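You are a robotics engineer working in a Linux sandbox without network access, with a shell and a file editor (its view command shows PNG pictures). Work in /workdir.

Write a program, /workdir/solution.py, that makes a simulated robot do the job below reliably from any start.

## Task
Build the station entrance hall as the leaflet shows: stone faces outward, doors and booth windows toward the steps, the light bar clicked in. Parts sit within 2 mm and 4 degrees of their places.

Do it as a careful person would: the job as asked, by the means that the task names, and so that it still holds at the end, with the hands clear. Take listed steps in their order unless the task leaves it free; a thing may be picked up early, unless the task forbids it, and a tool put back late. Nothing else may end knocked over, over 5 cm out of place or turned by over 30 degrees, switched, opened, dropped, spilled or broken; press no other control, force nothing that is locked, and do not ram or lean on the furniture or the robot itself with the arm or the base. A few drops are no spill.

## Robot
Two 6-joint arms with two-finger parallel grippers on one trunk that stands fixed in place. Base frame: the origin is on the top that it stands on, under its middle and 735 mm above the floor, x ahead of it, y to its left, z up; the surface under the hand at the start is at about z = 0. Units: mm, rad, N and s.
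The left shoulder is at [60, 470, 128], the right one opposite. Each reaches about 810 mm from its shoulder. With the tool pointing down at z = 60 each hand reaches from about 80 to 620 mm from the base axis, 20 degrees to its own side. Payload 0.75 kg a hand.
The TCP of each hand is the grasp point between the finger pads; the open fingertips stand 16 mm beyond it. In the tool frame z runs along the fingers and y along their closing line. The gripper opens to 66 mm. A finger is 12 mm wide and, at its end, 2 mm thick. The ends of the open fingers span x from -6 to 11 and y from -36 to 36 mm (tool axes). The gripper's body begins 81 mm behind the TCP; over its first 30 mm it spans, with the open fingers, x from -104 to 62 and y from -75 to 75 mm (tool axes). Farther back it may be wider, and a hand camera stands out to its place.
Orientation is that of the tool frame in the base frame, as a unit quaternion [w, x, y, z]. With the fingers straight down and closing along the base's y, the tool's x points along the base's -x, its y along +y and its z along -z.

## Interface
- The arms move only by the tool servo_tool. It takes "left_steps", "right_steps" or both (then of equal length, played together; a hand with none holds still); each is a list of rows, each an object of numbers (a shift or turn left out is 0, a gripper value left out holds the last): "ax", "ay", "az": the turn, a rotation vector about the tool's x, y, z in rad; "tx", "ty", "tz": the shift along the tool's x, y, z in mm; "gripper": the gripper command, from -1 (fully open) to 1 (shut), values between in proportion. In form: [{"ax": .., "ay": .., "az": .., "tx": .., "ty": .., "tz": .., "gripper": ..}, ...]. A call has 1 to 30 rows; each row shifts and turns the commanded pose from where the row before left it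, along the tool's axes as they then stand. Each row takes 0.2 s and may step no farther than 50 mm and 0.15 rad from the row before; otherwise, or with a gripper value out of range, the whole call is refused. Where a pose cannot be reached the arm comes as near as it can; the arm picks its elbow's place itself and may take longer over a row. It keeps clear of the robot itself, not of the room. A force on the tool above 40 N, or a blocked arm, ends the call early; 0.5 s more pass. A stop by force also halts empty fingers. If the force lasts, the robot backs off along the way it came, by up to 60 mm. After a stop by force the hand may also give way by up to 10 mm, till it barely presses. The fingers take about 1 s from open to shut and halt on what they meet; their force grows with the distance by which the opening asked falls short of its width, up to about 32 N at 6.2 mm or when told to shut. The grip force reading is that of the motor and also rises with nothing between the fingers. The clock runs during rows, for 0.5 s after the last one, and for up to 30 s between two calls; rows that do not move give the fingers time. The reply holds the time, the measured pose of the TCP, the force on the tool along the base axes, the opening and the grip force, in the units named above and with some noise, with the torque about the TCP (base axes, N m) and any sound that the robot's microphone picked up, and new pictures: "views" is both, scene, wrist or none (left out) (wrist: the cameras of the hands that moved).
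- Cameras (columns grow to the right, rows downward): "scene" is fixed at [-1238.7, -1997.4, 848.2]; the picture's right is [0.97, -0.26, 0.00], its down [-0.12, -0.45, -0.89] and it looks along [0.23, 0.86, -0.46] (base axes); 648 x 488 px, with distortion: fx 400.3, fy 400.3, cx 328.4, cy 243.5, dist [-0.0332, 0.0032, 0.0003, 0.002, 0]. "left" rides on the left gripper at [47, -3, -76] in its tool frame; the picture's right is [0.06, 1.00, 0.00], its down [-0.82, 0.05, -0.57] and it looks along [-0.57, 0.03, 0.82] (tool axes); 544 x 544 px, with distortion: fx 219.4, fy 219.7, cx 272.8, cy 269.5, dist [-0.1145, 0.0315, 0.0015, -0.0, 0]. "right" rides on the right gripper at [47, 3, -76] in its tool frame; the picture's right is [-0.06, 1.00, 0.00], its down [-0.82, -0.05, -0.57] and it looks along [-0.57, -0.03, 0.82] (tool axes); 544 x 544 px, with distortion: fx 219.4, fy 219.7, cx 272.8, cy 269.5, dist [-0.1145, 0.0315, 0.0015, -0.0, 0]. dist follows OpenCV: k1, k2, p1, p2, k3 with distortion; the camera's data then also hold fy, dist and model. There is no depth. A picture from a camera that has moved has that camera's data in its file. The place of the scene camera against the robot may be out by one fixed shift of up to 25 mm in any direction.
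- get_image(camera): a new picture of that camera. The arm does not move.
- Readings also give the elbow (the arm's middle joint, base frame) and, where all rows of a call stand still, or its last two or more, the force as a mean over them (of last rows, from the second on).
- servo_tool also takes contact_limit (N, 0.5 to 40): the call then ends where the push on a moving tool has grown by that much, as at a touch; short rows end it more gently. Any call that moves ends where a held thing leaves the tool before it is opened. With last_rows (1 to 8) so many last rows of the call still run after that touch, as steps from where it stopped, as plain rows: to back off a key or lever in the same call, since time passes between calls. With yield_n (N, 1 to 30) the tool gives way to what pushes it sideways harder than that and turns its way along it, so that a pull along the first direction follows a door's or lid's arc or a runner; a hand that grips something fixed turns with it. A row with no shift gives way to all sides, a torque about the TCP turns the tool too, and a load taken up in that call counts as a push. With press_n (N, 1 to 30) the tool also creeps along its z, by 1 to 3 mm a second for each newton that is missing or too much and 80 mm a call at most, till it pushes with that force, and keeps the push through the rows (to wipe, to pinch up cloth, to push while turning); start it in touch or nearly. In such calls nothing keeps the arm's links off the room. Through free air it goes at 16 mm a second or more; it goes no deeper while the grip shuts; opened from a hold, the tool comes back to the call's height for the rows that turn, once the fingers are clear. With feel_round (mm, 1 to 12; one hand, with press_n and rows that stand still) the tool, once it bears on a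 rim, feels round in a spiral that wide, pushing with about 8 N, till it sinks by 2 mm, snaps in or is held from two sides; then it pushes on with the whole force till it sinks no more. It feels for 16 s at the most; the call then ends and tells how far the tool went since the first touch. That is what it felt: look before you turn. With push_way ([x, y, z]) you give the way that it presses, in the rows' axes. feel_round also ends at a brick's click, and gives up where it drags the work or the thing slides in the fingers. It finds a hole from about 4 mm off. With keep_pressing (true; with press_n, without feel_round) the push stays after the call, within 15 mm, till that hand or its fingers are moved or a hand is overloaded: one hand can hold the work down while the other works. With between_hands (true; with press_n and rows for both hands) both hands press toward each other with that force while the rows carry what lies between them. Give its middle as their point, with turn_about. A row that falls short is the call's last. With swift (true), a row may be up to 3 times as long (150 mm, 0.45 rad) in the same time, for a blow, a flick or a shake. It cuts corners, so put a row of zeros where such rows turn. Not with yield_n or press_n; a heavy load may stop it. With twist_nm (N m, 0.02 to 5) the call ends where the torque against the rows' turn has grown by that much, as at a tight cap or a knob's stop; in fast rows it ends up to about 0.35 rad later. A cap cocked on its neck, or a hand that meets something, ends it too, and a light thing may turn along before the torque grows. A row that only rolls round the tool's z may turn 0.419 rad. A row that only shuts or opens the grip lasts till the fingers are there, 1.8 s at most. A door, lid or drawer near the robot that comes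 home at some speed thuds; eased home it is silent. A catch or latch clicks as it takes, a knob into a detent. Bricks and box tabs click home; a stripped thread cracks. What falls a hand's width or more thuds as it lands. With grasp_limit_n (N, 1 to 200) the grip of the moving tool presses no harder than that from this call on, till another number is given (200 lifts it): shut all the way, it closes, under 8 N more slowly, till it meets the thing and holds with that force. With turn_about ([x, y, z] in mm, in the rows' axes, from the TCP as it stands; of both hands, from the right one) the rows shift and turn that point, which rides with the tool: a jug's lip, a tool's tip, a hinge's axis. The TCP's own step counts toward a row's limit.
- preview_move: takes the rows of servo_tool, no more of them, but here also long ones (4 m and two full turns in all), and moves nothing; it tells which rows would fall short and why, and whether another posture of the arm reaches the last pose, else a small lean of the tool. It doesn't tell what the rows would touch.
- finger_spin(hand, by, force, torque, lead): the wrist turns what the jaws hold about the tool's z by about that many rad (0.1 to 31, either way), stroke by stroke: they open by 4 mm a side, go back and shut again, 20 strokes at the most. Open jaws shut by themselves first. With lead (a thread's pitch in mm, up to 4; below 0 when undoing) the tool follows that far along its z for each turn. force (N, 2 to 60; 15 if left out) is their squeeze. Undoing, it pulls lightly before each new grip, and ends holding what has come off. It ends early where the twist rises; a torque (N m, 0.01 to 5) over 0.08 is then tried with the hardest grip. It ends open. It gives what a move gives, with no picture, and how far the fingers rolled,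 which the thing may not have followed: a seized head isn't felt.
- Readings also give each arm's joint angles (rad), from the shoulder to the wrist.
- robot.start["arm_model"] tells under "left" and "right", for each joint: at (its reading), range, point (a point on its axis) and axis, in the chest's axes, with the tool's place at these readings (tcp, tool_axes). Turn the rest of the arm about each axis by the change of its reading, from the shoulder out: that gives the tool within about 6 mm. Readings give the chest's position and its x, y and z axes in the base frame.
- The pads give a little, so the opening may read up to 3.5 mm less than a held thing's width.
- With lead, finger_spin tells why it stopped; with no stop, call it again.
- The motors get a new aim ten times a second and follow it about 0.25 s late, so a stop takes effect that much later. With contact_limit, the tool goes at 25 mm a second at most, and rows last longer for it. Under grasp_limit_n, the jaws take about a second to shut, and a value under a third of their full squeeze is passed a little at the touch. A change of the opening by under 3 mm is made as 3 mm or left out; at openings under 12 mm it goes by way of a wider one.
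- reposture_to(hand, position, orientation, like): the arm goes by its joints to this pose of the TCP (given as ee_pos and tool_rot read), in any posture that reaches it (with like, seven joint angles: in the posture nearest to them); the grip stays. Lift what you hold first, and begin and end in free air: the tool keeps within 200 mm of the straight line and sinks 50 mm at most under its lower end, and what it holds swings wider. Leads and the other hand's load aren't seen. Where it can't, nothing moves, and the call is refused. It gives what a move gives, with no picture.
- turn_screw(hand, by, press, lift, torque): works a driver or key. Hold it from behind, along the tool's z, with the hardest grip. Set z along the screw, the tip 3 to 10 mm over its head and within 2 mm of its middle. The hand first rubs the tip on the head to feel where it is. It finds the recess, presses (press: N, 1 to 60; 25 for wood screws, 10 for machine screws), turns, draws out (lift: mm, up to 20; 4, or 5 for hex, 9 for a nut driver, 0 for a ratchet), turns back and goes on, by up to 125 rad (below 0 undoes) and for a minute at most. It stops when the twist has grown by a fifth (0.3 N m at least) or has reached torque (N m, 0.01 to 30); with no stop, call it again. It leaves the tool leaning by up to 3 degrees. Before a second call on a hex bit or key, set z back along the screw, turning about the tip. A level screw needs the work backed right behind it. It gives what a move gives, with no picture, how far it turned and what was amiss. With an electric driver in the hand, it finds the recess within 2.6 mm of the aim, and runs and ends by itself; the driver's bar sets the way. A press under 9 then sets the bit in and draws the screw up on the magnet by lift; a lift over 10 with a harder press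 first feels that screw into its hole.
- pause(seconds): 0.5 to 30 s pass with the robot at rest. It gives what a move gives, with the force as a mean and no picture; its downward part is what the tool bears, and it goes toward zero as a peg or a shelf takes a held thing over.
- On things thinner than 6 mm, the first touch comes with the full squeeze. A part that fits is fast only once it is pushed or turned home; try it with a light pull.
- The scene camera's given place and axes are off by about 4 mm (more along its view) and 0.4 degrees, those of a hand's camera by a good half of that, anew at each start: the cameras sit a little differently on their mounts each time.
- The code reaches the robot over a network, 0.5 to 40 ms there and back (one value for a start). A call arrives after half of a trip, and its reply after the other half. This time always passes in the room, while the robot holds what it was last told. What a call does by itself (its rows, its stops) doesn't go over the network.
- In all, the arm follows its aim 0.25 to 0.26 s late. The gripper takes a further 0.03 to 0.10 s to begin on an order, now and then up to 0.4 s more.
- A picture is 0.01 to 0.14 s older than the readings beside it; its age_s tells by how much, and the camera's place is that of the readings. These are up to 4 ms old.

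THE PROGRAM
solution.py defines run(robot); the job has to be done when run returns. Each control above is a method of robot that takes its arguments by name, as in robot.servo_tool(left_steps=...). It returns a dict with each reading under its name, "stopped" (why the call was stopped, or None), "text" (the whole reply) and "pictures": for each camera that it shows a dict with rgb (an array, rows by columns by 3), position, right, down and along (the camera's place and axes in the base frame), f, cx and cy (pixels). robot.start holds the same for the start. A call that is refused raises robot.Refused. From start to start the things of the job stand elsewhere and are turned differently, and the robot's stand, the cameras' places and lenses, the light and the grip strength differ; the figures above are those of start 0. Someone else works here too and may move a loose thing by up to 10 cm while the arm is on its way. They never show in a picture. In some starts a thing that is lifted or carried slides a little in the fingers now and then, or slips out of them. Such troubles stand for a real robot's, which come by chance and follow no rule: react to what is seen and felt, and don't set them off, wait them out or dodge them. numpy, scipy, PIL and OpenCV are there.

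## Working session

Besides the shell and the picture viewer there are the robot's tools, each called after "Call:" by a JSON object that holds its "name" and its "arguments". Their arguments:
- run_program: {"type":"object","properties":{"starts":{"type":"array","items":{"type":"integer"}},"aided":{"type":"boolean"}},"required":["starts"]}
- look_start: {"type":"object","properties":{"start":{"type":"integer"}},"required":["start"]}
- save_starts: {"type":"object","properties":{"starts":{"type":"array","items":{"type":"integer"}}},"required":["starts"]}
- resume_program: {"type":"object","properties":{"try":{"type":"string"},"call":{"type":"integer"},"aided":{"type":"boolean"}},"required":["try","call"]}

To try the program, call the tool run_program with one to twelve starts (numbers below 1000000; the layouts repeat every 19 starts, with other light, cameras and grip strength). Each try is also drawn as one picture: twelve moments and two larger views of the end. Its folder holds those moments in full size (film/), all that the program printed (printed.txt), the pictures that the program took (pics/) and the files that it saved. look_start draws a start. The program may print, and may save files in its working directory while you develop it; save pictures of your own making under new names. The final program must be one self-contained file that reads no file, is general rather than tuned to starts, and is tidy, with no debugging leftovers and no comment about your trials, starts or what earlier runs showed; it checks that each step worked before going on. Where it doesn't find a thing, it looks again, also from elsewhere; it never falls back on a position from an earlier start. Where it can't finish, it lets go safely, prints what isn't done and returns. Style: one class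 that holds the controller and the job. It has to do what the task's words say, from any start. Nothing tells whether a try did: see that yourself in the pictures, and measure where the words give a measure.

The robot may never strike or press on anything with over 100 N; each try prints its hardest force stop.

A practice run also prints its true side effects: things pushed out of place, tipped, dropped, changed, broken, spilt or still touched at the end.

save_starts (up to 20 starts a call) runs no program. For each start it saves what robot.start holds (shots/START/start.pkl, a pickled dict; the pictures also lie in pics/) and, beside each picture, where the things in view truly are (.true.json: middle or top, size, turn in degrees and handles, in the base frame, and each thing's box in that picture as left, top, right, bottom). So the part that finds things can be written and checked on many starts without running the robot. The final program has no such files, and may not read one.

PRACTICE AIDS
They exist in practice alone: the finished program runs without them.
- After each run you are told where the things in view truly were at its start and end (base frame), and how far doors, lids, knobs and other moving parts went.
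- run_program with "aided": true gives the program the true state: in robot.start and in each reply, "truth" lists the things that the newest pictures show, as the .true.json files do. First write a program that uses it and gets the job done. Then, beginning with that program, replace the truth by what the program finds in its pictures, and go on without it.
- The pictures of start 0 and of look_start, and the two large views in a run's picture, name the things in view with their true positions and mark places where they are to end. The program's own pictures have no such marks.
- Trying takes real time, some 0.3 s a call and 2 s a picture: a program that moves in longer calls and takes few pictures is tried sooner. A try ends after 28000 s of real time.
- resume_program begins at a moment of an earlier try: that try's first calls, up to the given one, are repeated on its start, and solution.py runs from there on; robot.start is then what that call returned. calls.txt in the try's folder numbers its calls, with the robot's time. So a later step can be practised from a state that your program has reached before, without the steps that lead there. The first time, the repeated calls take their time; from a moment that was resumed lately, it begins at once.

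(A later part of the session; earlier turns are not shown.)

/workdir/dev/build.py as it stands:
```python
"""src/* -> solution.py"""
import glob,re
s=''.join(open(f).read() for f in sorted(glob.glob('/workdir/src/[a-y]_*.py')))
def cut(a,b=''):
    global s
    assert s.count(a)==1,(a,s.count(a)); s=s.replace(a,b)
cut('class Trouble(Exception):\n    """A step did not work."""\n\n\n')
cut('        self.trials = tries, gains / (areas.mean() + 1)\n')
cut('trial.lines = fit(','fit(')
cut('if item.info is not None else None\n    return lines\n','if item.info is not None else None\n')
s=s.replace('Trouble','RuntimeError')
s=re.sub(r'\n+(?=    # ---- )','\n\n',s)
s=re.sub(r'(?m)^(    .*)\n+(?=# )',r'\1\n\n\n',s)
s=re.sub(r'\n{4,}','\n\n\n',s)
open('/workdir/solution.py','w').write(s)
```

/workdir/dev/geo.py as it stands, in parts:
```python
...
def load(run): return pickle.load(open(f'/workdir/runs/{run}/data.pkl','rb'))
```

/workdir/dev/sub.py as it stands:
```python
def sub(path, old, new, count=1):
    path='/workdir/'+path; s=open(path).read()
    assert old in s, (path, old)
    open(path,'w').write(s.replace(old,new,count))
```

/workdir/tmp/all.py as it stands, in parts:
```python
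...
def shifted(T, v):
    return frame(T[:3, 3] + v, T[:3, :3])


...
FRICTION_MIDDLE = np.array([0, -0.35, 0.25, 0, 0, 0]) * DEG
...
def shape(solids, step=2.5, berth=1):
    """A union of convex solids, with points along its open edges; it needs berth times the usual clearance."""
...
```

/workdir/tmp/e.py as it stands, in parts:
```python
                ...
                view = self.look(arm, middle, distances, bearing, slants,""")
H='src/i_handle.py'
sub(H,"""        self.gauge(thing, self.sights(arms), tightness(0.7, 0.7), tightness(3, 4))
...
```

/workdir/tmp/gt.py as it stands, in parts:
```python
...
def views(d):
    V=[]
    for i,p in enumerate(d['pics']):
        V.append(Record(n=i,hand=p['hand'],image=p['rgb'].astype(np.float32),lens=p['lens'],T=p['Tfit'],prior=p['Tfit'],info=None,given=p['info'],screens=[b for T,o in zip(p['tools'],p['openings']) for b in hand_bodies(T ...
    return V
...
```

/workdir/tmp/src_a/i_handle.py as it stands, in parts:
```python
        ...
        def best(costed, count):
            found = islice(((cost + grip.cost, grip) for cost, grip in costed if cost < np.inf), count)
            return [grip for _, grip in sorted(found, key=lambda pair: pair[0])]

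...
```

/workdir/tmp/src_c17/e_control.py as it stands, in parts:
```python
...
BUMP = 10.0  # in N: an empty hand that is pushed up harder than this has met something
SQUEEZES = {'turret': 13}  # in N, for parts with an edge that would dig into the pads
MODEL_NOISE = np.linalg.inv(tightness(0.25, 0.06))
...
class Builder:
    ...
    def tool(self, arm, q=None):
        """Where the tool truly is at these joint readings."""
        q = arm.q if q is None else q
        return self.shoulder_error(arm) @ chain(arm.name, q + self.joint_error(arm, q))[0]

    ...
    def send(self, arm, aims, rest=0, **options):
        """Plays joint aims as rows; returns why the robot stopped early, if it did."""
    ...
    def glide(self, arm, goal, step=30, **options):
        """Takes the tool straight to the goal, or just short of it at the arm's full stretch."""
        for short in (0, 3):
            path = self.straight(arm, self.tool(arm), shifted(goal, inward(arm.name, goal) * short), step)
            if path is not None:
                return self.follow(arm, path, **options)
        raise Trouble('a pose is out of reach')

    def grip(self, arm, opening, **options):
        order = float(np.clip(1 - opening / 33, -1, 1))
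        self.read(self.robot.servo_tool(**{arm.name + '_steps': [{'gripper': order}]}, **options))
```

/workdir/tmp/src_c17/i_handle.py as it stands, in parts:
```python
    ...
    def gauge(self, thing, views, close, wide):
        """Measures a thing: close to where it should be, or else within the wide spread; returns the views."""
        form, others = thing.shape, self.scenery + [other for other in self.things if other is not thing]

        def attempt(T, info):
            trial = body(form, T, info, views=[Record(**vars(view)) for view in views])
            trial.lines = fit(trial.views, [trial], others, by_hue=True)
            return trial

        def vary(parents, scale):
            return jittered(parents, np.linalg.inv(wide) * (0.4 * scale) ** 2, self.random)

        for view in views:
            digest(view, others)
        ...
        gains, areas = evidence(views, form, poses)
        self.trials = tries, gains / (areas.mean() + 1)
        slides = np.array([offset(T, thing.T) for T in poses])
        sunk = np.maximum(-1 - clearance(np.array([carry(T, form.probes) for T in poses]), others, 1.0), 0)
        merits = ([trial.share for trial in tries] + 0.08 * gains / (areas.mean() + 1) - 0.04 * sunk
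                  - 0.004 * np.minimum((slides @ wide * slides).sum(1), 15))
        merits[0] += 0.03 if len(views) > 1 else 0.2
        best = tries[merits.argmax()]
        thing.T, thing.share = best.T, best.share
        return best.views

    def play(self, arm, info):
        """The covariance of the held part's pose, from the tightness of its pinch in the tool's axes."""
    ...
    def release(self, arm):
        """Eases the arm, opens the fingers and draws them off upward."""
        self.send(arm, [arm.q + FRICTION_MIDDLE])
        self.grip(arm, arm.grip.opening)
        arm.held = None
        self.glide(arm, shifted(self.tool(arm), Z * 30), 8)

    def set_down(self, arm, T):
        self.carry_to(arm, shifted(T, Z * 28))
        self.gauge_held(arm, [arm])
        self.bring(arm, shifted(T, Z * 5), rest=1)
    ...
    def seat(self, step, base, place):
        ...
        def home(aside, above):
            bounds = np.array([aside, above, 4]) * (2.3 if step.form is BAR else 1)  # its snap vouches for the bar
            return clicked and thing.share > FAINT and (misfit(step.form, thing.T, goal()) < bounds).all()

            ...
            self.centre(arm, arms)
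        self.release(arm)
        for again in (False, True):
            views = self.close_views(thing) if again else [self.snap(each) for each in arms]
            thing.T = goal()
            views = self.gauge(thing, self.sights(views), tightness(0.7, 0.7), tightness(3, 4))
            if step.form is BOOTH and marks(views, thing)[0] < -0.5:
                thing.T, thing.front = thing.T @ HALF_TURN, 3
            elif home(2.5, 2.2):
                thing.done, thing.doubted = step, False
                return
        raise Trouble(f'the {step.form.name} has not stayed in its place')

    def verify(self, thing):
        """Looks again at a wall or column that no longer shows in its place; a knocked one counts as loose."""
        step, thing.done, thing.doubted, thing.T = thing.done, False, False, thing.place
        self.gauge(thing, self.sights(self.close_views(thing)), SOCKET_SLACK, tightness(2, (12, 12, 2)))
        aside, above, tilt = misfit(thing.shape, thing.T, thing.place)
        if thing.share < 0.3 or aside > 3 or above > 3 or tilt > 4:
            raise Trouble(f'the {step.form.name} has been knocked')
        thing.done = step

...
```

```bash
cd /workdir && grep -h -o "low [0-9.]*/[0-9]*/[a-z]*" runs/04[89]_*/log.txt runs/051_*/log.txt | awk -F'[ /]' '$3>20{print $4,$2}' | sort -k1,1 -k2,2n | awk '{c[$1]++; if(c[$1]<=5) v[$1]=v[$1]" "$2} END{for(k in c) print k,c[k],v[k]}'; grep -h -A1 VERIFY runs/04[5-9]_*/log.txt runs/051_*/log.txt | cut -c1-200 | head -20
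python - <<'E'
import sys; sys.path.insert(0,'dev')
from sub import sub
H='src/i_handle.py'
sub(H,"""        thing.T, thing.share = best.T, best.share
        return best.views
""","""        thing.T, thing.share = best.T, best.share
        thing.shows = best.share > 0.4 and (gains > -0.5 * areas)[merits.argmax()]
        return best.views
""")
sub(H,'''        """Measures a thing: close to where it should be, or else within the wide spread; returns the views."""
''','''        """Measures a thing: close to where it should be, or else within the wide spread; returns the views.

        The rim of an empty seat has part of the thing's outline, so the thing only shows if its colours do too.
        """
''')
sub(H,"elif home(2.5, 2.2):","elif thing.shows and home(2.5, 2.2):")
sub(H,"if thing.share < 0.3 or aside > 3","if not thing.shows or aside > 3")
sub(H,'''        """Eases the arm, opens the fingers and draws them off upward."""
        self.send(arm, [arm.q + FRICTION_MIDDLE])
''','''        """Eases the arm, opens the fingers and draws them off upward.

        An eave may have caught on the upper end of a pad; the barely open fingers sink a little to shed it.
        """
        self.send(arm, [arm.q + FRICTION_MIDDLE])
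        if arm.held.shape.name in EAVED and arm.held.T[2, 2] > 0.9 and arm.grip.point[2] > 25:
            self.grip(arm, arm.opening + 5)
            self.glide(arm, shifted(self.tool(arm), -Z * 3.5), rest=1, touching=True)
''')
sub('src/e_control.py',"SQUEEZES = {","EAVED = ('booth', 'turret')  # parts whose top stands out over their sides\nSQUEEZES = {")
E
grep -n "self.release(" src/*.py; grep -n "class Trouble" -A3 src/*.py
```

```text
side 145  0.34 0.37 0.38 0.40 0.45
column 691  0.24 0.27 0.31 0.31 0.32
window 36  0.33 0.36 0.38 0.39 0.42
booth 114  0.55 0.58 0.59 0.60 0.61
ceilin 199  0.22 0.23 0.25 0.25 0.27
bench 1073  0.00 0.00 0.00 0.00 0.00
turret 132  0.39 0.40 0.44 0.48 0.58
roof 33  0.64 0.81 0.82 0.84 0.84
dome 16  0.22 0.57 0.57 0.57 0.58
door 207  0.20 0.23 0.24 0.25 0.27
#718 1060s c246 VERIFY column share 0.59 n 64
#724 1070s c250   gauge n 77(39+38) *0.67/2.8(0.4) 0.67/2.8(0.5) 0.66/2.9(1.5) change [-0.0 0.2 0.0 | -0.1 -0.2 0.0] cams 0.3/0.75 0.6/0.77 low 0.63/74/column
--
#662 980s c250 VERIFY side wall share 0.34 n 24
#668 988s c253   gauge n 104(46+57) *0.76/0.8(0.6) 0.76/0.8(0.8) 0.70/0.8(1.8) change [0.1 0.3 0.1 | 0.3 0.2 0.1] cams 0.8/0.68 0.4/0.64 low 0.37/17/bench
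--
#660 1029s c266 VERIFY column share 0.47 n 38
#666 1037s c269   gauge n 79(42+37) *0.55/3.1(0.6) 0.55/3.1(0.6) 0.53/3.2(2.4) change [0.2 -0.1 0.0 | -0.1 0.2 0.0] cams 0.2/0.66 0.2/0.65 low 0.52/64/column
src/i_handle.py:324:        self.release(arm)
src/i_handle.py:397:        self.release(arm)
src/j_job.py:30:                self.release(arm)
src/j_job.py:54:                    self.release(arm)
src/j_job.py:115:                self.release(arm)
src/e_control.py:39:class Trouble(Exception):
src/e_control.py-40-    """A step did not work."""
src/e_control.py-41-
src/e_control.py-42-
```

```bash
cd /workdir && python - <<'E'
import sys; sys.path.insert(0,'dev')
from sub import sub
H='src/i_handle.py'
sub(H,"""        if arm.held.shape.name in EAVED and arm.held.T[2, 2] > 0.9 and arm.grip.point[2] > 25:
""","""        thing, arm.held = arm.held, None
        if thing.shape.name in EAVED and thing.T[2, 2] > 0.9 and arm.grip.point[2] > 25:
""")
sub(H,"""        self.grip(arm, arm.grip.opening)
        arm.held = None
        self.glide(arm, shifted(self.tool(arm), Z * 30), 8)
""","""        self.grip(arm, arm.grip.opening)
        self.glide(arm, shifted(T, Z * 30), 8)
""")
sub(H,"        thing, arm.held = arm.held, None\n","        thing, T, arm.held = arm.held, self.tool(arm), None\n")
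sub(H,"self.glide(arm, shifted(self.tool(arm), -Z * 3.5), rest=1","self.glide(arm, shifted(T, -Z * 3.5), rest=1")
E
grep -n -A16 "def release" src/i_handle.py; cp tmp/stub.py solution.py
rm -rf runs/04[0-8]_*/g runs/04[0-8]_*/o
```

```text
304:    def release(self, arm):
305-        """Eases the arm, opens the fingers and draws them off upward.
306-
307-        An eave may have caught on the upper end of a pad; the barely open fingers sink a little to shed it.
308-        """
309-        self.send(arm, [arm.q + FRICTION_MIDDLE])
310-        thing, T, arm.held = arm.held, self.tool(arm), None
311-        if thing.shape.name in EAVED and thing.T[2, 2] > 0.9 and arm.grip.point[2] > 25:
312-            self.grip(arm, arm.opening + 5)
313-            self.glide(arm, shifted(T, -Z * 3.5), rest=1, touching=True)
314-        self.grip(arm, arm.grip.opening)
315-        self.glide(arm, shifted(T, Z * 30), 8)
316-
317-    def set_down(self, arm, T):
318-        self.carry_to(arm, shifted(T, Z * 28))
319-        self.gauge_held(arm, [arm])
320-        self.bring(arm, shifted(T, Z * 5), rest=1)
```

Call:
{"name": "run_program", "arguments": {"starts": [186,188,149,180,172,164,165,166], "aided": true}}

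```text
start 186: the program ran to its end; ended at 1649 s after 1119 calls; force stops 0; side effects: none; picture: runs/062_start186/film.png
truly, at the start (base frame, mm): window wall middle [405.0, -65.0, 59.0], turned -90.0 degrees; door wall middle [350.0, -65.0, 59.0], turned -90.0 degrees; short side wall middle [295.0, -15.0, 59.0], turned -90.0 degrees; short side wall middle [295.0, -115.0, 59.0], turned -90.0 degrees; double bench middle [144.0, -328.0, 9.0], turned 99.0 degrees; ticket booth middle [146.0, -249.0, 18.0], turned -76.0 degrees; column middle [235.0, 35.0, 62.0], turned -90.0 degrees; column middle [235.0, -5.0, 62.0], turned -90.0 degrees; column middle [235.0, -45.0, 62.0], turned -90.0 degrees; column middle [235.0, -85.0, 62.0], turned -90.0 degrees; column middle [235.0, -125.0, 62.0], turned -90.0 degrees; column middle [235.0, -165.0, 62.0], turned -90.0 degrees; ceiling frame middle [247.0, -516.0, 20.0], turned -107.0 degrees; gabled roof middle [430.0, -550.0, 31.0], turned -90.0 degrees; dome middle [475.0, -412.0, 24.0], turned -90.0 degrees; light bar middle [458.0, -300.0, 13.0], turned -90.0 degrees
truly, at the end (base frame, mm): window wall middle [401.0, -301.0, 66.0], turned 90.0 degrees; door wall middle [338.0, -301.0, 66.0], turned -90.0 degrees; short side wall middle [369.0, -381.0, 66.0], turned 0.0 degrees; short side wall middle [370.0, -221.0, 66.0], turned 180.0 degrees; column middle [304.0, -221.0, 69.0], turned 0.0 degrees; column middle [304.0, -253.0, 69.0], turned -90.0 degrees; column middle [303.0, -285.0, 69.0], turned -90.0 degrees; column middle [303.0, -317.0, 69.0], turned -90.0 degrees; column middle [303.0, -349.0, 69.0], turned -90.0 degrees; column middle [303.0, -381.0, 69.0], turned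 180.0 degrees; ceiling frame middle [352.0, -302.0, 127.0], turned -90.0 degrees; gabled roof middle [352.0, -302.0, 155.0], turned -90.0 degrees; clock turret middle [352.0, -302.0, 193.0], turned 90.0 degrees; dome middle [352.0, -302.0, 223.0], turned 56.0 degrees; stepped podium middle [342.0, -300.0, 15.0], turned -90.0 degrees; green project board middle [450.0, -300.0, 8.0], turned -90.0 degrees

start 188: the program ran to its end; ended at 1571 s after 1141 calls; force stops 0; side effects: none; picture: runs/062_start188/film.png
truly, at the start (base frame, mm): window wall middle [405.0, 35.0, 59.0], turned -90.0 degrees; door wall middle [350.0, 35.0, 59.0], turned -90.0 degrees; short side wall middle [295.0, 85.0, 59.0], turned -90.0 degrees; short side wall middle [295.0, -15.0, 59.0], turned -90.0 degrees; ticket booth middle [448.0, 41.0, 27.0], turned -40.0 degrees; column middle [235.0, 135.0, 62.0], turned -90.0 degrees; column middle [235.0, 95.0, 62.0], turned -90.0 degrees; column middle [235.0, 55.0, 62.0], turned -90.0 degrees; column middle [235.0, 15.0, 62.0], turned -90.0 degrees; column middle [235.0, -25.0, 62.0], turned -90.0 degrees; column middle [235.0, -65.0, 62.0], turned -90.0 degrees; ceiling frame middle [275.0, -435.0, 20.0], turned -90.0 degrees; gabled roof middle [456.0, -531.0, 31.0], turned 155.0 degrees; clock turret middle [366.0, 173.0, 31.0], turned 158.0 degrees; dome middle [231.0, -314.0, 24.0], turned -10.0 degrees; light bar middle [458.0, -200.0, 13.0], turned -90.0 degrees
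truly, at the end (base frame, mm): window wall middle [401.0, -200.0, 66.0], turned 90.0 degrees; door wall middle [338.0, -200.0, 66.0], turned -90.0 degrees; short side wall middle [370.0, -280.0, 66.0], turned 0.0 degrees; short side wall middle [370.0, -120.0, 66.0], turned 180.0 degrees; column middle [304.0, -120.0, 69.0], turned 90.0 degrees; column middle [304.0, -152.0, 69.0], turned 90.0 degrees; column middle [304.0, -184.0, 69.0], turned 90.0 degrees; column middle [304.0, -216.0, 69.0], turned -90.0 degrees; column middle [303.0, -248.0, 69.0], turned -90.0 degrees; column middle [303.0, -280.0, 69.0], turned 180.0 degrees; ceiling frame middle [352.0, -201.0, 127.0], turned -90.0 degrees; gabled roof middle [352.0, -200.0, 155.0], turned 90.0 degrees; clock turret middle [352.0, -201.0, 193.0], turned 180.0 degrees; dome middle [352.0, -201.0, 223.0], turned 22.0 degrees; stepped podium middle [343.0, -200.0, 15.0], turned -90.0 degrees; green project board middle [450.0, -200.0, 8.0], turned -90.0 degrees

start 149: the program ran to its end; ended at 1438 s after 990 calls; force stops 0; side effects: none; picture: runs/062_start149/film.png
truly, at the start (base frame, mm): window wall middle [405.0, 35.0, 59.0], turned -90.0 degrees; door wall middle [350.0, 35.0, 59.0], turned -90.0 degrees; short side wall middle [295.0, 85.0, 59.0], turned -90.0 degrees; double bench middle [66.0, 107.0, 9.0], turned 58.0 degrees; short side wall middle [295.0, -15.0, 59.0], turned -90.0 degrees; double bench middle [181.0, -413.0, 15.0], turned 0.0 degrees; ticket booth middle [129.0, -177.0, 18.0], turned 51.0 degrees; column middle [235.0, 135.0, 62.0], turned -90.0 degrees; column middle [235.0, 95.0, 62.0], turned -90.0 degrees; column middle [235.0, 55.0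, 62.0], turned -90.0 degrees; column middle [235.0, 15.0, 62.0], turned -90.0 degrees; column middle [235.0, -25.0, 62.0], turned -90.0 degrees; column middle [235.0, -65.0, 62.0], turned -90.0 degrees; ceiling frame middle [275.0, -435.0, 20.0], turned -90.0 degrees; gabled roof middle [430.0, -450.0, 31.0], turned -90.0 degrees; clock turret middle [285.0, -72.0, 31.0], turned -81.0 degrees
truly, at the end (base frame, mm): window wall middle [401.0, -200.0, 66.0], turned 90.0 degrees; door wall middle [338.0, -200.0, 66.0], turned -90.0 degrees; short side wall middle [370.0, -280.0, 66.0], turned 0.0 degrees; short side wall middle [370.0, -120.0, 66.0], turned 180.0 degrees; column middle [304.0, -120.0, 69.0], turned 90.0 degrees; column middle [304.0, -152.0, 69.0], turned -90.0 degrees; column middle [304.0, -184.0, 69.0], turned 90.0 degrees; column middle [303.0, -216.0, 69.0], turned -90.0 degrees; column middle [304.0, -248.0, 69.0], turned -90.0 degrees; column middle [303.0, -281.0, 69.0], turned -180.0 degrees; ceiling frame middle [352.0, -200.0, 127.0], turned -90.0 degrees; gabled roof middle [353.0, -200.0, 155.0], turned 90.0 degrees; clock turret middle [352.0, -200.0, 193.0], turned 90.0 degrees; dome middle [352.0, -200.0, 223.0], turned -124.0 degrees; stepped podium middle [343.0, -200.0, 15.0], turned -90.0 degrees; green project board middle [450.0, -200.0, 8.0], turned -90.0 degrees

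start 180: the program ran to its end; ended at 1482 s after 1003 calls; force stops 0; side effects: none; picture: runs/062_start180/film.png
truly, at the start (base frame, mm): window wall middle [405.0, 35.0, 59.0], turned -90.0 degrees; door wall middle [350.0, 35.0, 59.0], turned -90.0 degrees; short side wall middle [295.0, 85.0, 59.0], turned -90.0 degrees; double bench middle [196.0, 52.0, 18.0], turned 21.0 degrees; short side wall middle [295.0, -15.0, 59.0], turned -90.0 degrees; ticket booth middle [159.0, -10.0, 16.0], turned -165.0 degrees; column middle [235.0, 135.0, 62.0], turned -90.0 degrees; column middle [235.0, 95.0, 62.0], turned -90.0 degrees; column middle [235.0, 55.0, 62.0], turned -90.0 degrees; column middle [235.0, 15.0, 62.0], turned -90.0 degrees; column middle [235.0, -25.0, 62.0], turned -90.0 degrees; column middle [235.0, -65.0, 62.0], turned -90.0 degrees; ceiling frame middle [275.0, -435.0, 20.0], turned -90.0 degrees; gabled roof middle [457.0, -493.0, 31.0], turned 2.0 degrees; clock turret middle [467.0, -29.0, 31.0], turned -60.0 degrees; dome middle [158.0, -275.0, 15.0], turned -85.0 degrees
truly, at the end (base frame, mm): window wall middle [402.0, -200.0, 66.0], turned 90.0 degrees; door wall middle [338.0, -200.0, 66.0], turned -90.0 degrees; short side wall middle [369.0, -280.0, 66.0], turned 0.0 degrees; short side wall middle [369.0, -121.0, 66.0], turned -180.0 degrees; column middle [303.0, -121.0, 69.0], turned 89.0 degrees; column middle [303.0, -152.0, 69.0], turned 90.0 degrees; column middle [303.0, -184.0, 69.0], turned -90.0 degrees; column middle [303.0, -216.0, 69.0], turned -90.0 degrees; column middle [303.0, -248.0, 69.0], turned -90.0 degrees; column middle [303.0, -280.0, 69.0], turned 180.0 degrees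; ceiling frame middle [352.0, -201.0, 127.0], turned -90.0 degrees; gabled roof middle [352.0, -200.0, 155.0], turned -90.0 degrees; clock turret middle [352.0, -201.0, 193.0], turned -90.0 degrees; dome middle [352.0, -201.0, 223.0], turned 101.0 degrees; stepped podium middle [342.0, -200.0, 15.0], turned -90.0 degrees; green project board middle [450.0, -200.0, 8.0], turned -90.0 degrees

start 172: the program ran to its end; ended at 1584 s after 1104 calls; force stops 0; side effects: none; picture: runs/062_start172/film.png
truly, at the start (base frame, mm): window wall middle [405.0, 35.0, 59.0], turned -90.0 degrees; door wall middle [350.0, 35.0, 59.0], turned -90.0 degrees; short side wall middle [295.0, 85.0, 59.0], turned -90.0 degrees; double bench middle [451.0, 42.0, 18.0], turned -148.0 degrees; short side wall middle [295.0, -15.0, 59.0], turned -90.0 degrees; double bench middle [221.0, -244.0, 18.0], turned -32.0 degrees; ticket booth middle [132.0, -203.0, 18.0], turned 57.0 degrees; column middle [235.0, 135.0, 62.0], turned -90.0 degrees; column middle [235.0, 95.0, 62.0], turned -90.0 degrees; column middle [235.0, 55.0, 62.0], turned -90.0 degrees; column middle [235.0, 15.0, 62.0], turned -90.0 degrees; column middle [235.0, -25.0, 62.0], turned -90.0 degrees; column middle [235.0, -65.0, 62.0], turned -90.0 degrees; ceiling frame middle [283.0, -474.0, 20.0], turned 93.0 degrees; gabled roof middle [474.0, -539.0, 31.0], turned -40.0 degrees; clock turret middle [312.0, -70.0, 31.0], turned -68.0 degrees
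truly, at the end (base frame, mm): window wall middle [402.0, -200.0, 66.0], turned 90.0 degrees; door wall middle [337.0, -200.0, 66.0], turned -90.0 degrees; short side wall middle [370.0, -280.0, 66.0], turned 0.0 degrees; short side wall middle [370.0, -120.0, 66.0], turned 180.0 degrees; column middle [304.0, -120.0, 69.0], turned 90.0 degrees; column middle [303.0, -152.0, 69.0], turned 90.0 degrees; column middle [303.0, -184.0, 69.0], turned 90.0 degrees; column middle [303.0, -216.0, 69.0], turned -90.0 degrees; column middle [303.0, -248.0, 69.0], turned -90.0 degrees; column middle [303.0, -280.0, 69.0], turned 180.0 degrees; ceiling frame middle [352.0, -200.0, 127.0], turned -90.0 degrees; gabled roof middle [352.0, -200.0, 155.0], turned 90.0 degrees; clock turret middle [352.0, -200.0, 193.0], turned -1.0 degrees; dome middle [353.0, -200.0, 223.0], turned 117.0 degrees; stepped podium middle [343.0, -200.0, 15.0], turned -90.0 degrees; green project board middle [450.0, -200.0, 8.0], turned -90.0 degrees

start 164: the program ran to its end; ended at 1473 s after 987 calls; force stops 0; side effects: none; picture: runs/062_start164/film.png
truly, at the start (base frame, mm): window wall middle [405.0, 35.0, 59.0], turned -90.0 degrees; door wall middle [350.0, 35.0, 59.0], turned -90.0 degrees; short side wall middle [295.0, 85.0, 59.0], turned -90.0 degrees; double bench middle [283.0, 176.0, 18.0], turned 7.0 degrees; short side wall middle [295.0, -15.0, 59.0], turned -90.0 degrees; double bench middle [418.0, -356.0, 18.0], turned -171.0 degrees; ticket booth middle [199.0, -63.0, 27.0], turned -76.0 degrees; column middle [235.0, 135.0, 62.0], turned -90.0 degrees; column middle [235.0, 95.0, 62.0], turned -90.0 degrees; column middle [235.0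, 55.0, 62.0], turned -90.0 degrees; column middle [235.0, 15.0, 62.0], turned -90.0 degrees; column middle [235.0, -25.0, 62.0], turned -90.0 degrees; column middle [235.0, -65.0, 62.0], turned -90.0 degrees; ceiling frame middle [275.0, -435.0, 20.0], turned -90.0 degrees; gabled roof middle [477.0, -533.0, 31.0], turned 160.0 degrees; clock turret middle [397.0, 160.0, 31.0], turned 3.0 degrees
truly, at the end (base frame, mm): window wall middle [401.0, -201.0, 66.0], turned 90.0 degrees; door wall middle [337.0, -201.0, 66.0], turned -90.0 degrees; short side wall middle [370.0, -280.0, 66.0], turned 0.0 degrees; short side wall middle [369.0, -121.0, 66.0], turned -180.0 degrees; column middle [303.0, -121.0, 69.0], turned 90.0 degrees; column middle [303.0, -153.0, 69.0], turned 90.0 degrees; column middle [303.0, -185.0, 69.0], turned 90.0 degrees; column middle [303.0, -217.0, 69.0], turned -90.0 degrees; column middle [303.0, -249.0, 69.0], turned -90.0 degrees; column middle [303.0, -281.0, 69.0], turned -180.0 degrees; ceiling frame middle [352.0, -202.0, 127.0], turned -90.0 degrees; gabled roof middle [352.0, -201.0, 155.0], turned -90.0 degrees; clock turret middle [352.0, -201.0, 193.0], turned 0.0 degrees; dome middle [352.0, -202.0, 223.0], turned -178.0 degrees; stepped podium middle [342.0, -201.0, 15.0], turned -90.0 degrees; green project board middle [450.0, -200.0, 8.0], turned -90.0 degrees

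start 165: the program ran to its end; ended at 1524 s after 1175 calls; force stops 0; side effects: none; picture: runs/062_start165/film.png
truly, at the start (base frame, mm): window wall middle [405.0, -65.0, 59.0], turned -90.0 degrees; door wall middle [350.0, -65.0, 59.0], turned -90.0 degrees; short side wall middle [295.0, -15.0, 59.0], turned -90.0 degrees; double bench middle [153.0, -215.0, 9.0], turned 120.0 degrees; short side wall middle [295.0, -115.0, 59.0], turned -90.0 degrees; double bench middle [178.0, -330.0, 14.0], turned 50.0 degrees; ticket booth middle [161.0, -280.0, 18.0], turned -56.0 degrees; column middle [235.0, 35.0, 62.0], turned -90.0 degrees; column middle [235.0, -5.0, 62.0], turned -90.0 degrees; column middle [235.0, -45.0, 62.0], turned -90.0 degrees; column middle [235.0, -85.0, 62.0], turned -90.0 degrees; column middle [235.0, -125.0, 62.0], turned -90.0 degrees; column middle [235.0, -165.0, 62.0], turned -90.0 degrees; ceiling frame middle [275.0, -535.0, 20.0], turned -90.0 degrees; gabled roof middle [430.0, -550.0, 31.0], turned -90.0 degrees; clock turret middle [313.0, 122.0, 22.0], turned 66.0 degrees
truly, at the end (base frame, mm): window wall middle [402.0, -300.0, 66.0], turned 90.0 degrees; door wall middle [337.0, -300.0, 66.0], turned -90.0 degrees; short side wall middle [369.0, -380.0, 66.0], turned 0.0 degrees; short side wall middle [370.0, -220.0, 66.0], turned 180.0 degrees; column middle [303.0, -220.0, 69.0], turned -180.0 degrees; column middle [304.0, -252.0, 69.0], turned -90.0 degrees; column middle [303.0, -284.0, 69.0], turned -90.0 degrees; column middle [303.0, -316.0, 69.0], turned -90.0 degrees; column middle [303.0, -348.0, 69.0], turned -90.0 degrees; column middle [303.0, -380.0, 69.0],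 turned -180.0 degrees; ceiling frame middle [352.0, -300.0, 127.0], turned -90.0 degrees; gabled roof middle [352.0, -300.0, 155.0], turned -90.0 degrees; clock turret middle [352.0, -300.0, 193.0], turned 0.0 degrees; dome middle [352.0, -300.0, 223.0], turned -14.0 degrees; stepped podium middle [343.0, -300.0, 15.0], turned -90.0 degrees; green project board middle [450.0, -300.0, 8.0], turned -90.0 degrees

start 166: the program ran to its end; ended at 1494 s after 1023 calls; force stops 0; side effects: none; picture: runs/062_start166/film.png
truly, at the start (base frame, mm): window wall middle [405.0, -65.0, 59.0], turned -90.0 degrees; door wall middle [350.0, -65.0, 59.0], turned -90.0 degrees; short side wall middle [295.0, -15.0, 59.0], turned -90.0 degrees; short side wall middle [295.0, -115.0, 59.0], turned -90.0 degrees; double bench middle [385.0, -430.0, 18.0], turned -19.0 degrees; ticket booth middle [162.0, -306.0, 18.0], turned -129.0 degrees; column middle [235.0, 35.0, 62.0], turned -90.0 degrees; column middle [235.0, -5.0, 62.0], turned -90.0 degrees; column middle [235.0, -45.0, 62.0], turned -90.0 degrees; column middle [235.0, -85.0, 62.0], turned -90.0 degrees; column middle [235.0, -125.0, 62.0], turned -90.0 degrees; column middle [235.0, -165.0, 62.0], turned -90.0 degrees; ceiling frame middle [275.0, -535.0, 20.0], turned -90.0 degrees; gabled roof middle [428.0, -578.0, 31.0], turned 94.0 degrees; clock turret middle [322.0, 106.0, 13.0], turned 81.0 degrees; dome middle [450.0, -404.0, 24.0], turned 128.0 degrees
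truly, at the end (base frame, mm): window wall middle [401.0, -300.0, 66.0], turned 90.0 degrees; door wall middle [337.0, -300.0, 66.0], turned -90.0 degrees; short side wall middle [370.0, -380.0, 66.0], turned 0.0 degrees; short side wall middle [370.0, -220.0, 66.0], turned -180.0 degrees; column middle [303.0, -220.0, 69.0], turned 180.0 degrees; column middle [303.0, -253.0, 69.0], turned -90.0 degrees; column middle [303.0, -284.0, 69.0], turned -90.0 degrees; column middle [303.0, -316.0, 69.0], turned -90.0 degrees; column middle [303.0, -348.0, 69.0], turned -90.0 degrees; column middle [303.0, -380.0, 69.0], turned -180.0 degrees; ceiling frame middle [352.0, -301.0, 127.0], turned -90.0 degrees; gabled roof middle [352.0, -301.0, 155.0], turned -90.0 degrees; clock turret middle [352.0, -301.0, 193.0], turned 90.0 degrees; dome middle [352.0, -301.0, 223.0], turned -153.0 degrees; stepped podium middle [342.0, -300.0, 15.0], turned -90.0 degrees; green project board middle [450.0, -300.0, 8.0], turned -90.0 degrees
```

```bash
cd /workdir && cp tmp/solution_050.py solution.py; grep -E "Setback|Not done|VERIFY" runs/062_*/log.txt | cut -c1-170; for s in 186 164; do sed -n '/step 98/,$p' runs/062_start$s/log.txt | grep -E "frame|roof|turret|dome|straight" | cut -c1-150; done
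python - <<'E'
import pickle,glob,numpy as np
for d in sorted(glob.glob('runs/062_*')):
    L=pickle.load(open(d+'/calls.pkl','rb')); last={}; out=[]
    for i,(n,k,kw,r) in enumerate(L):
        for t in r.get('truth') or []:
            last[t['name']+('' if 'bench' not in t['name'] else str(t['centre'][1]>-200-100*(int(d.split('start')[1])%19 in(13,14,15))))]=([float(x) for x in t['centre']],t['yaw'],t['tilt'])
    print(d[-3:],{k[-9:]:v for k,v in last.items() if any(w in k for w in('bench','booth','bar'))})
    seq=[]
    for n,k,kw,r in L:
        f=[tuple(float(x) for x in t['centre']) for t in r.get('truth') or [] if 'ceiling' in t['name']]
        if f and f[0][2]==127 and (not seq or seq[-1][1]!=f[0]): seq.append((n,f[0],r.get('right_grip_width')))
    print('    frame:',' '.join('%d(%s):%d,%d'%(n,w,*p[:2]) for n,p,w in seq[-9:]))
E
grep -h "=== step 1[5-7]\|=== step 98" runs/062_start186/log.txt runs/062_start164/log.txt
```

```text
runs/062_start166/log.txt:Setback: the ceiling frame has left the fingers.
runs/062_start172/log.txt:Setback: the light bar is no longer where it was.
runs/062_start172/log.txt:Setback: the bench is no longer where it was.
runs/062_start188/log.txt:Setback: no grip was found for the bench.
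#945 1348s c282     ceiling frame share 0.73 n 420 [0.3 -0.2 -0.1 | 0.1 -0.4 -0.2]
#945 1348s c282     roof share 0.82 n 627 [1.3 -0.6 -0.4 | -0.0 0.0 -0.1]
#945 1348s c282     turret share 0.69 n 168 [1.3 -0.9 0.4 | 0.1 -0.0 -0.0]
#945 1348s c282     dome share 0.76 n 47 [1.0 -1.0 0.2 | -0.0 0.0 0.0]
#945 1348s c282 take right roof point [ 0  0 38] axis [-1. -0. -0.] cost 0.0 tool z [-0. -0. -1.] x [-1.    0.05  0.  ]
#958 1370s c286   gauge n 360(252+108) *0.77/2.9(1.3) 0.77/2.9(1.3) 0.54/2.9(3.8) change [-0.3 0.1 0.7 | -0.2 -0.2 -0.3] cams 0.4/0.70 0.6/0.77 low 0.
#961 1374s c290   gauge n 362(253+109) *0.77/2.8(0.6) 0.77/2.8(0.7) 0.43/2.9(5.4) change [0.0 0.1 -0.0 | -0.2 0.0 -0.3] cams 0.4/0.70 0.6/0.78 low 0.5
#964 1379s c294   gauge n 363(252+110) *0.78/2.7(0.6) 0.78/2.7(0.7) 0.45/2.8(6.5) change [0.1 0.1 -0.1 | -0.1 0.0 -0.3] cams 0.5/0.71 0.4/0.78 low 0.5
#967 1383s c297   gauge n 363(251+111) *0.77/2.9(0.6) 0.77/2.8(0.7) 0.74/2.9(2.3) change [0.1 0.1 -0.0 | -0.2 0.1 -0.3] cams 0.6/0.71 0.5/0.78 low 0.5
#970 1390s c297 straight False
#992 1428s c305     ceiling frame share 0.72 n 424 [0.2 -0.4 -0.1 | 0.1 -0.5 -0.1]
#992 1428s c305     roof share 0.82 n 629 [1.0 -0.6 -0.5 | -0.1 0.1 0.1]
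#992 1428s c305     turret share 0.69 n 168 [1.0 -0.8 0.5 | 0.1 -0.0 0.0]
#992 1428s c305     dome share 0.75 n 47 [0.7 -0.8 0.2 | -0.0 0.0 0.0]
#992 1428s c305 take right roof point [ 0  0 38] axis [-1. -0. -0.] cost 0.0 tool z [-0. -0. -1.] x [-1.    0.05  0.  ]
#1008 1453s c309   gauge n 359(247+111) *0.77/2.8(0.8) 0.77/2.8(0.8) 0.57/2.8(2.7) change [-0.2 0.3 0.1 | 0.3 -0.2 -0.0] cams 1.0/0.70 0.4/0.77 low 0.
#1011 1457s c312   gauge n 358(247+110) *0.76/2.8(0.5) 0.77/2.8(0.6) 0.42/2.9(4.7) change [0.1 0.3 0.2 | 0.2 -0.0 -0.0] cams 0.7/0.71 0.6/0.77 low 0.5
#1014 1464s c312 straight False
#1036 1502s c319     ceiling frame share 0.73 n 419 [0.1 -0.6 -0.1 | 0.1 -0.5 -0.1]
#1036 1502s c319     roof share 0.82 n 627 [1.1 -0.4 -0.5 | -0.1 0.1 -0.2]
#1036 1502s c319     turret share 0.68 n 169 [1.1 -0.9 0.4 | 0.0 -0.0 -0.0]
#1036 1502s c319     dome share 0.75 n 47 [0.8 -0.9 0.2 | -0.0 -0.0 0.0]
#1036 1502s c319 take right roof point [ 0  0 38] axis [-1. -0. -0.] cost 0.0 tool z [-0. -0. -1.] x [-1.    0.05  0.  ]
#1048 1523s c324   gauge n 300(223+77) *0.75/2.8(2.5) 0.76/2.8(2.5) 0.56/2.7(4.0) change [0.5 0.3 1.8 | -0.0 -0.7 0.2] cams 1.7/0.71 0.9/0.74 low 0.59
#1051 1527s c327   gauge n 352(238+114) *0.75/2.7(0.8) 0.71/2.7(1.1) 0.45/2.7(2.6) change [0.2 0.5 0.1 | -0.1 -0.1 0.1] cams 1.8/0.70 0.8/0.73 low 0.5
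#1054 1534s c327 straight False
#1076 1572s c334     ceiling frame share 0.71 n 443 [-0.2 -0.7 -0.1 | 0.1 -0.4 -0.0]
#1076 1572s c334     roof share 0.79 n 606 [0.8 -1.0 -0.6 | -0.3 -0.0 -0.1]
#1076 1572s c334     turret share 0.68 n 168 [0.3 -1.4 0.5 | 0.1 -0.0 0.1]
#1076 1572s c334     dome share 0.73 n 47 [0.1 -1.5 0.1 | 0.0 0.0 -0.0]
#1076 1572s c334 take right roof point [ 0  0 38] axis [-1. -0. -0.] cost 0.0 tool z [ 0. -0. -1.] x [-1.    0.05 -0.  ]
#1092 1596s c338   gauge n 357(246+110) *0.78/2.8(1.4) 0.77/2.8(1.4) 0.64/2.9(3.2) change [1.0 0.0 0.3 | -0.1 -0.6 -0.3] cams 0.6/0.71 0.3/0.77 low 0.
#1095 1603s c338 straight False
#1117 1641s c345     ceiling frame share 0.71 n 418 [-0.1 -0.7 -0.1 | 0.1 -0.5 -0.1]
#1117 1641s c345     roof share 0.81 n 633 [0.6 -0.7 -0.3 | -0.1 0.0 -0.0]
#1117 1641s c345     turret share 0.69 n 170 [0.3 -0.7 0.5 | 0.0 -0.0 0.0]
#1117 1641s c345     dome share 0.76 n 47 [-0.0 -0.9 0.2 | -0.0 0.0 0.0]
#1117 1641s c345 straight True
#985 1464s c303     ceiling frame share 0.74 n 447 [-0.0 -0.9 -0.2 | 0.1 -0.8 -0.3]
#985 1464s c303     roof share 0.85 n 692 [0.7 -0.7 -0.4 | -0.1 -0.1 -0.3]
#985 1464s c303     turret share 0.72 n 175 [0.4 -0.9 0.2 | -0.0 -0.0 -0.0]
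#985 1464s c303     dome share 0.77 n 50 [0.2 -1.0 0.1 | 0.0 -0.0 0.0]
#985 1464s c303 straight True
149 {'benchTrue': ([369.0, -156.0, 25.0], 90.0, 0), 'enchFalse': ([370.0, -244.0, 25.0], 90.0, 0), 'ket booth': ([381.0, -200.0, 34.0], -90.0, 0)}
    frame: 767(15.1):351,-200 768(15.1):350,-200 775(28.2):352,-200 910(27.3):353,-200 915(27.3):352,-200 918(27.3):353,-200 957(22.6):352,-200 958(22.6):353,-200 961(22.6):352,-200
164 {'benchTrue': ([369.0, -157.0, 25.0], -90.0, 0), 'enchFalse': ([370.0, -245.0, 25.0], 91.0, 0), 'ket booth': ([381.0, -200.0, 34.0], -90.0, 0), 'light bar': ([371.0, -202.0, 126.0], 90.0, 0)}
    frame: 844(31.5):351,-201 845(31.5):352,-200 846(31.5):351,-201 851(31.5):350,-201 854(31.5):352,-201 855(None):352,-202 857(31.5):352,-201 908(27.3):353,-201 909(27.3):352,-202
165 {'benchTrue': ([370.0, -256.0, 25.0], 90.0, 0), 'enchFalse': ([369.0, -344.0, 25.0], 90.0, 0), 'ket booth': ([381.0, -300.0, 34.0], -90.0, 0), 'light bar': ([371.0, -300.0, 126.0], 90.0, 0)}
    frame: 1002(27.3):353,-301 1003(27.3):352,-301 1049(23.1):353,-301 1050(23.1):352,-301 1094(31.5):352,-300 1102(31.5):352,-301 1141(31.5):351,-301 1144(31.5):352,-301 1147(31.5):352,-300
166 {'enchFalse': ([369.0, -344.0, 25.0], -90.0, 0), 'ket booth': ([381.0, -301.0, 34.0], -90.0, 0), 'light bar': ([371.0, -301.0, 126.0], 90.0, 0), 'benchTrue': ([369.0, -257.0, 25.0], 90.0, 0)}
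    frame: 802(31.6):352,-301 886(25.2):350,-301 890(25.2):351,-301 893(25.2):356,-301 896(25.2):352,-301 897(None):351,-301 899(25.2):352,-301 943(22.8):351,-301 944(22.8):352,-301
172 {'benchTrue': ([370.0, -156.0, 25.0], -90.0, 0), 'enchFalse': ([369.0, -244.0, 25.0], 90.0, 0), 'ket booth': ([382.0, -200.0, 34.0], -90.0, 0), 'light bar': ([371.0, -201.0, 126.0], 90.0, 0)}
    frame: 932(31.7):353,-200 936(31.7):351,-200 939(31.7):352,-200 977(27.1):351,-200 981(27.1):353,-200 984(27.1):352,-200 1033(22.9):351,-201 1034(22.9):352,-201 1078(31.7):352,-200
180 {'benchTrue': ([369.0, -156.0, 25.0], -90.0, 0), 'ket booth': ([381.0, -201.0, 34.0], -90.0, 0), 'enchFalse': ([369.0, -244.0, 25.0], 90.0, 0), 'light bar': ([371.0, -201.0, 126.0], -90.0, 0)}
    frame: 830(31.4):352,-199 833(31.4):350,-201 836(31.4):352,-202 839(31.4):353,-201 840(44.5):352,-201 880(27.2):350,-201 881(27.2):352,-201 926(22.7):351,-201 974(31.4):352,-201
186 {'enchFalse': ([369.0, -344.0, 25.0], 90.0, 0), 'ket booth': ([381.0, -300.0, 34.0], -90.0, 0), 'light bar': ([371.0, -302.0, 126.0], 90.0, 0), 'benchTrue': ([370.0, -256.0, 25.0], -90.0, 0)}
    frame: 956(31.5):353,-301 959(31.5):352,-301 1004(31.5):352,-302 1012(31.5):352,-301 1046(31.5):352,-302 1049(31.5):351,-302 1052(31.5):352,-302 1088(31.5):352,-301 1090(31.5):352,-302
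#776 1080s c224 === step 15 roof
#823 1156s c238 === step 16 turret
#878 1231s c258 === step 17 dome
#923 1307s c274 === step 98 final
#1014 1464s c312 === step 98 final
#1095 1603s c338 === step 98 final
#812 1204s c246 === step 15 roof
#864 1281s c268 === step 16 turret
#922 1367s c282 === step 17 dome
#963 1425s c296 === step 98 finalTraceback (most recent call last):
  File "<stdin>", line 6, in <module>
KeyError: 'yaw'
```

```bash
cd /workdir && python dev/build.py && python -m py_compile solution.py && awk 'length>120' solution.py | wc -l && cp solution.py tmp/solution_063.py && rm -rf tmp/src_c18 && cp -r src tmp/src_c18 && diff tmp/solution_050.py solution.py
```

```text
0
891a892
> EAVED = ('booth', 'turret')  # parts whose top stands out over their sides
1738c1739,1742
<         """Measures a thing: close to where it should be, or else within the wide spread; returns the views."""
---
>         """Measures a thing: close to where it should be, or else within the wide spread; returns the views.
> 
>         The rim of an empty seat has part of the thing's outline, so the thing only shows if its colours do too.
>         """
1768a1773
>         thing.shows = best.share > 0.4 and (gains > -0.5 * areas)[merits.argmax()]
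1836c1841,1844
<         """Eases the arm, opens the fingers and draws them off upward."""
---
>         """Eases the arm, opens the fingers and draws them off upward.
> 
>         An eave may have caught on the upper end of a pad; the barely open fingers sink a little to shed it.
>         """
1837a1846,1849
>         thing, T, arm.held = arm.held, self.tool(arm), None
>         if thing.shape.name in EAVED and thing.T[2, 2] > 0.9 and arm.grip.point[2] > 25:
>             self.grip(arm, arm.opening + 5)
>             self.glide(arm, shifted(T, -Z * 3.5), rest=1, touching=True)
1839,1840c1851
<         arm.held = None
<         self.glide(arm, shifted(self.tool(arm), Z * 30), 8)
---
>         self.glide(arm, shifted(T, Z * 30), 8)
1929c1940
<             elif home(2.5, 2.2):
---
>             elif thing.shows and home(2.5, 2.2):
1939c1950
<         if thing.share < 0.3 or aside > 3 or above > 3 or tilt > 4:
---
>         if not thing.shows or aside > 3 or above > 3 or tilt > 4:
```

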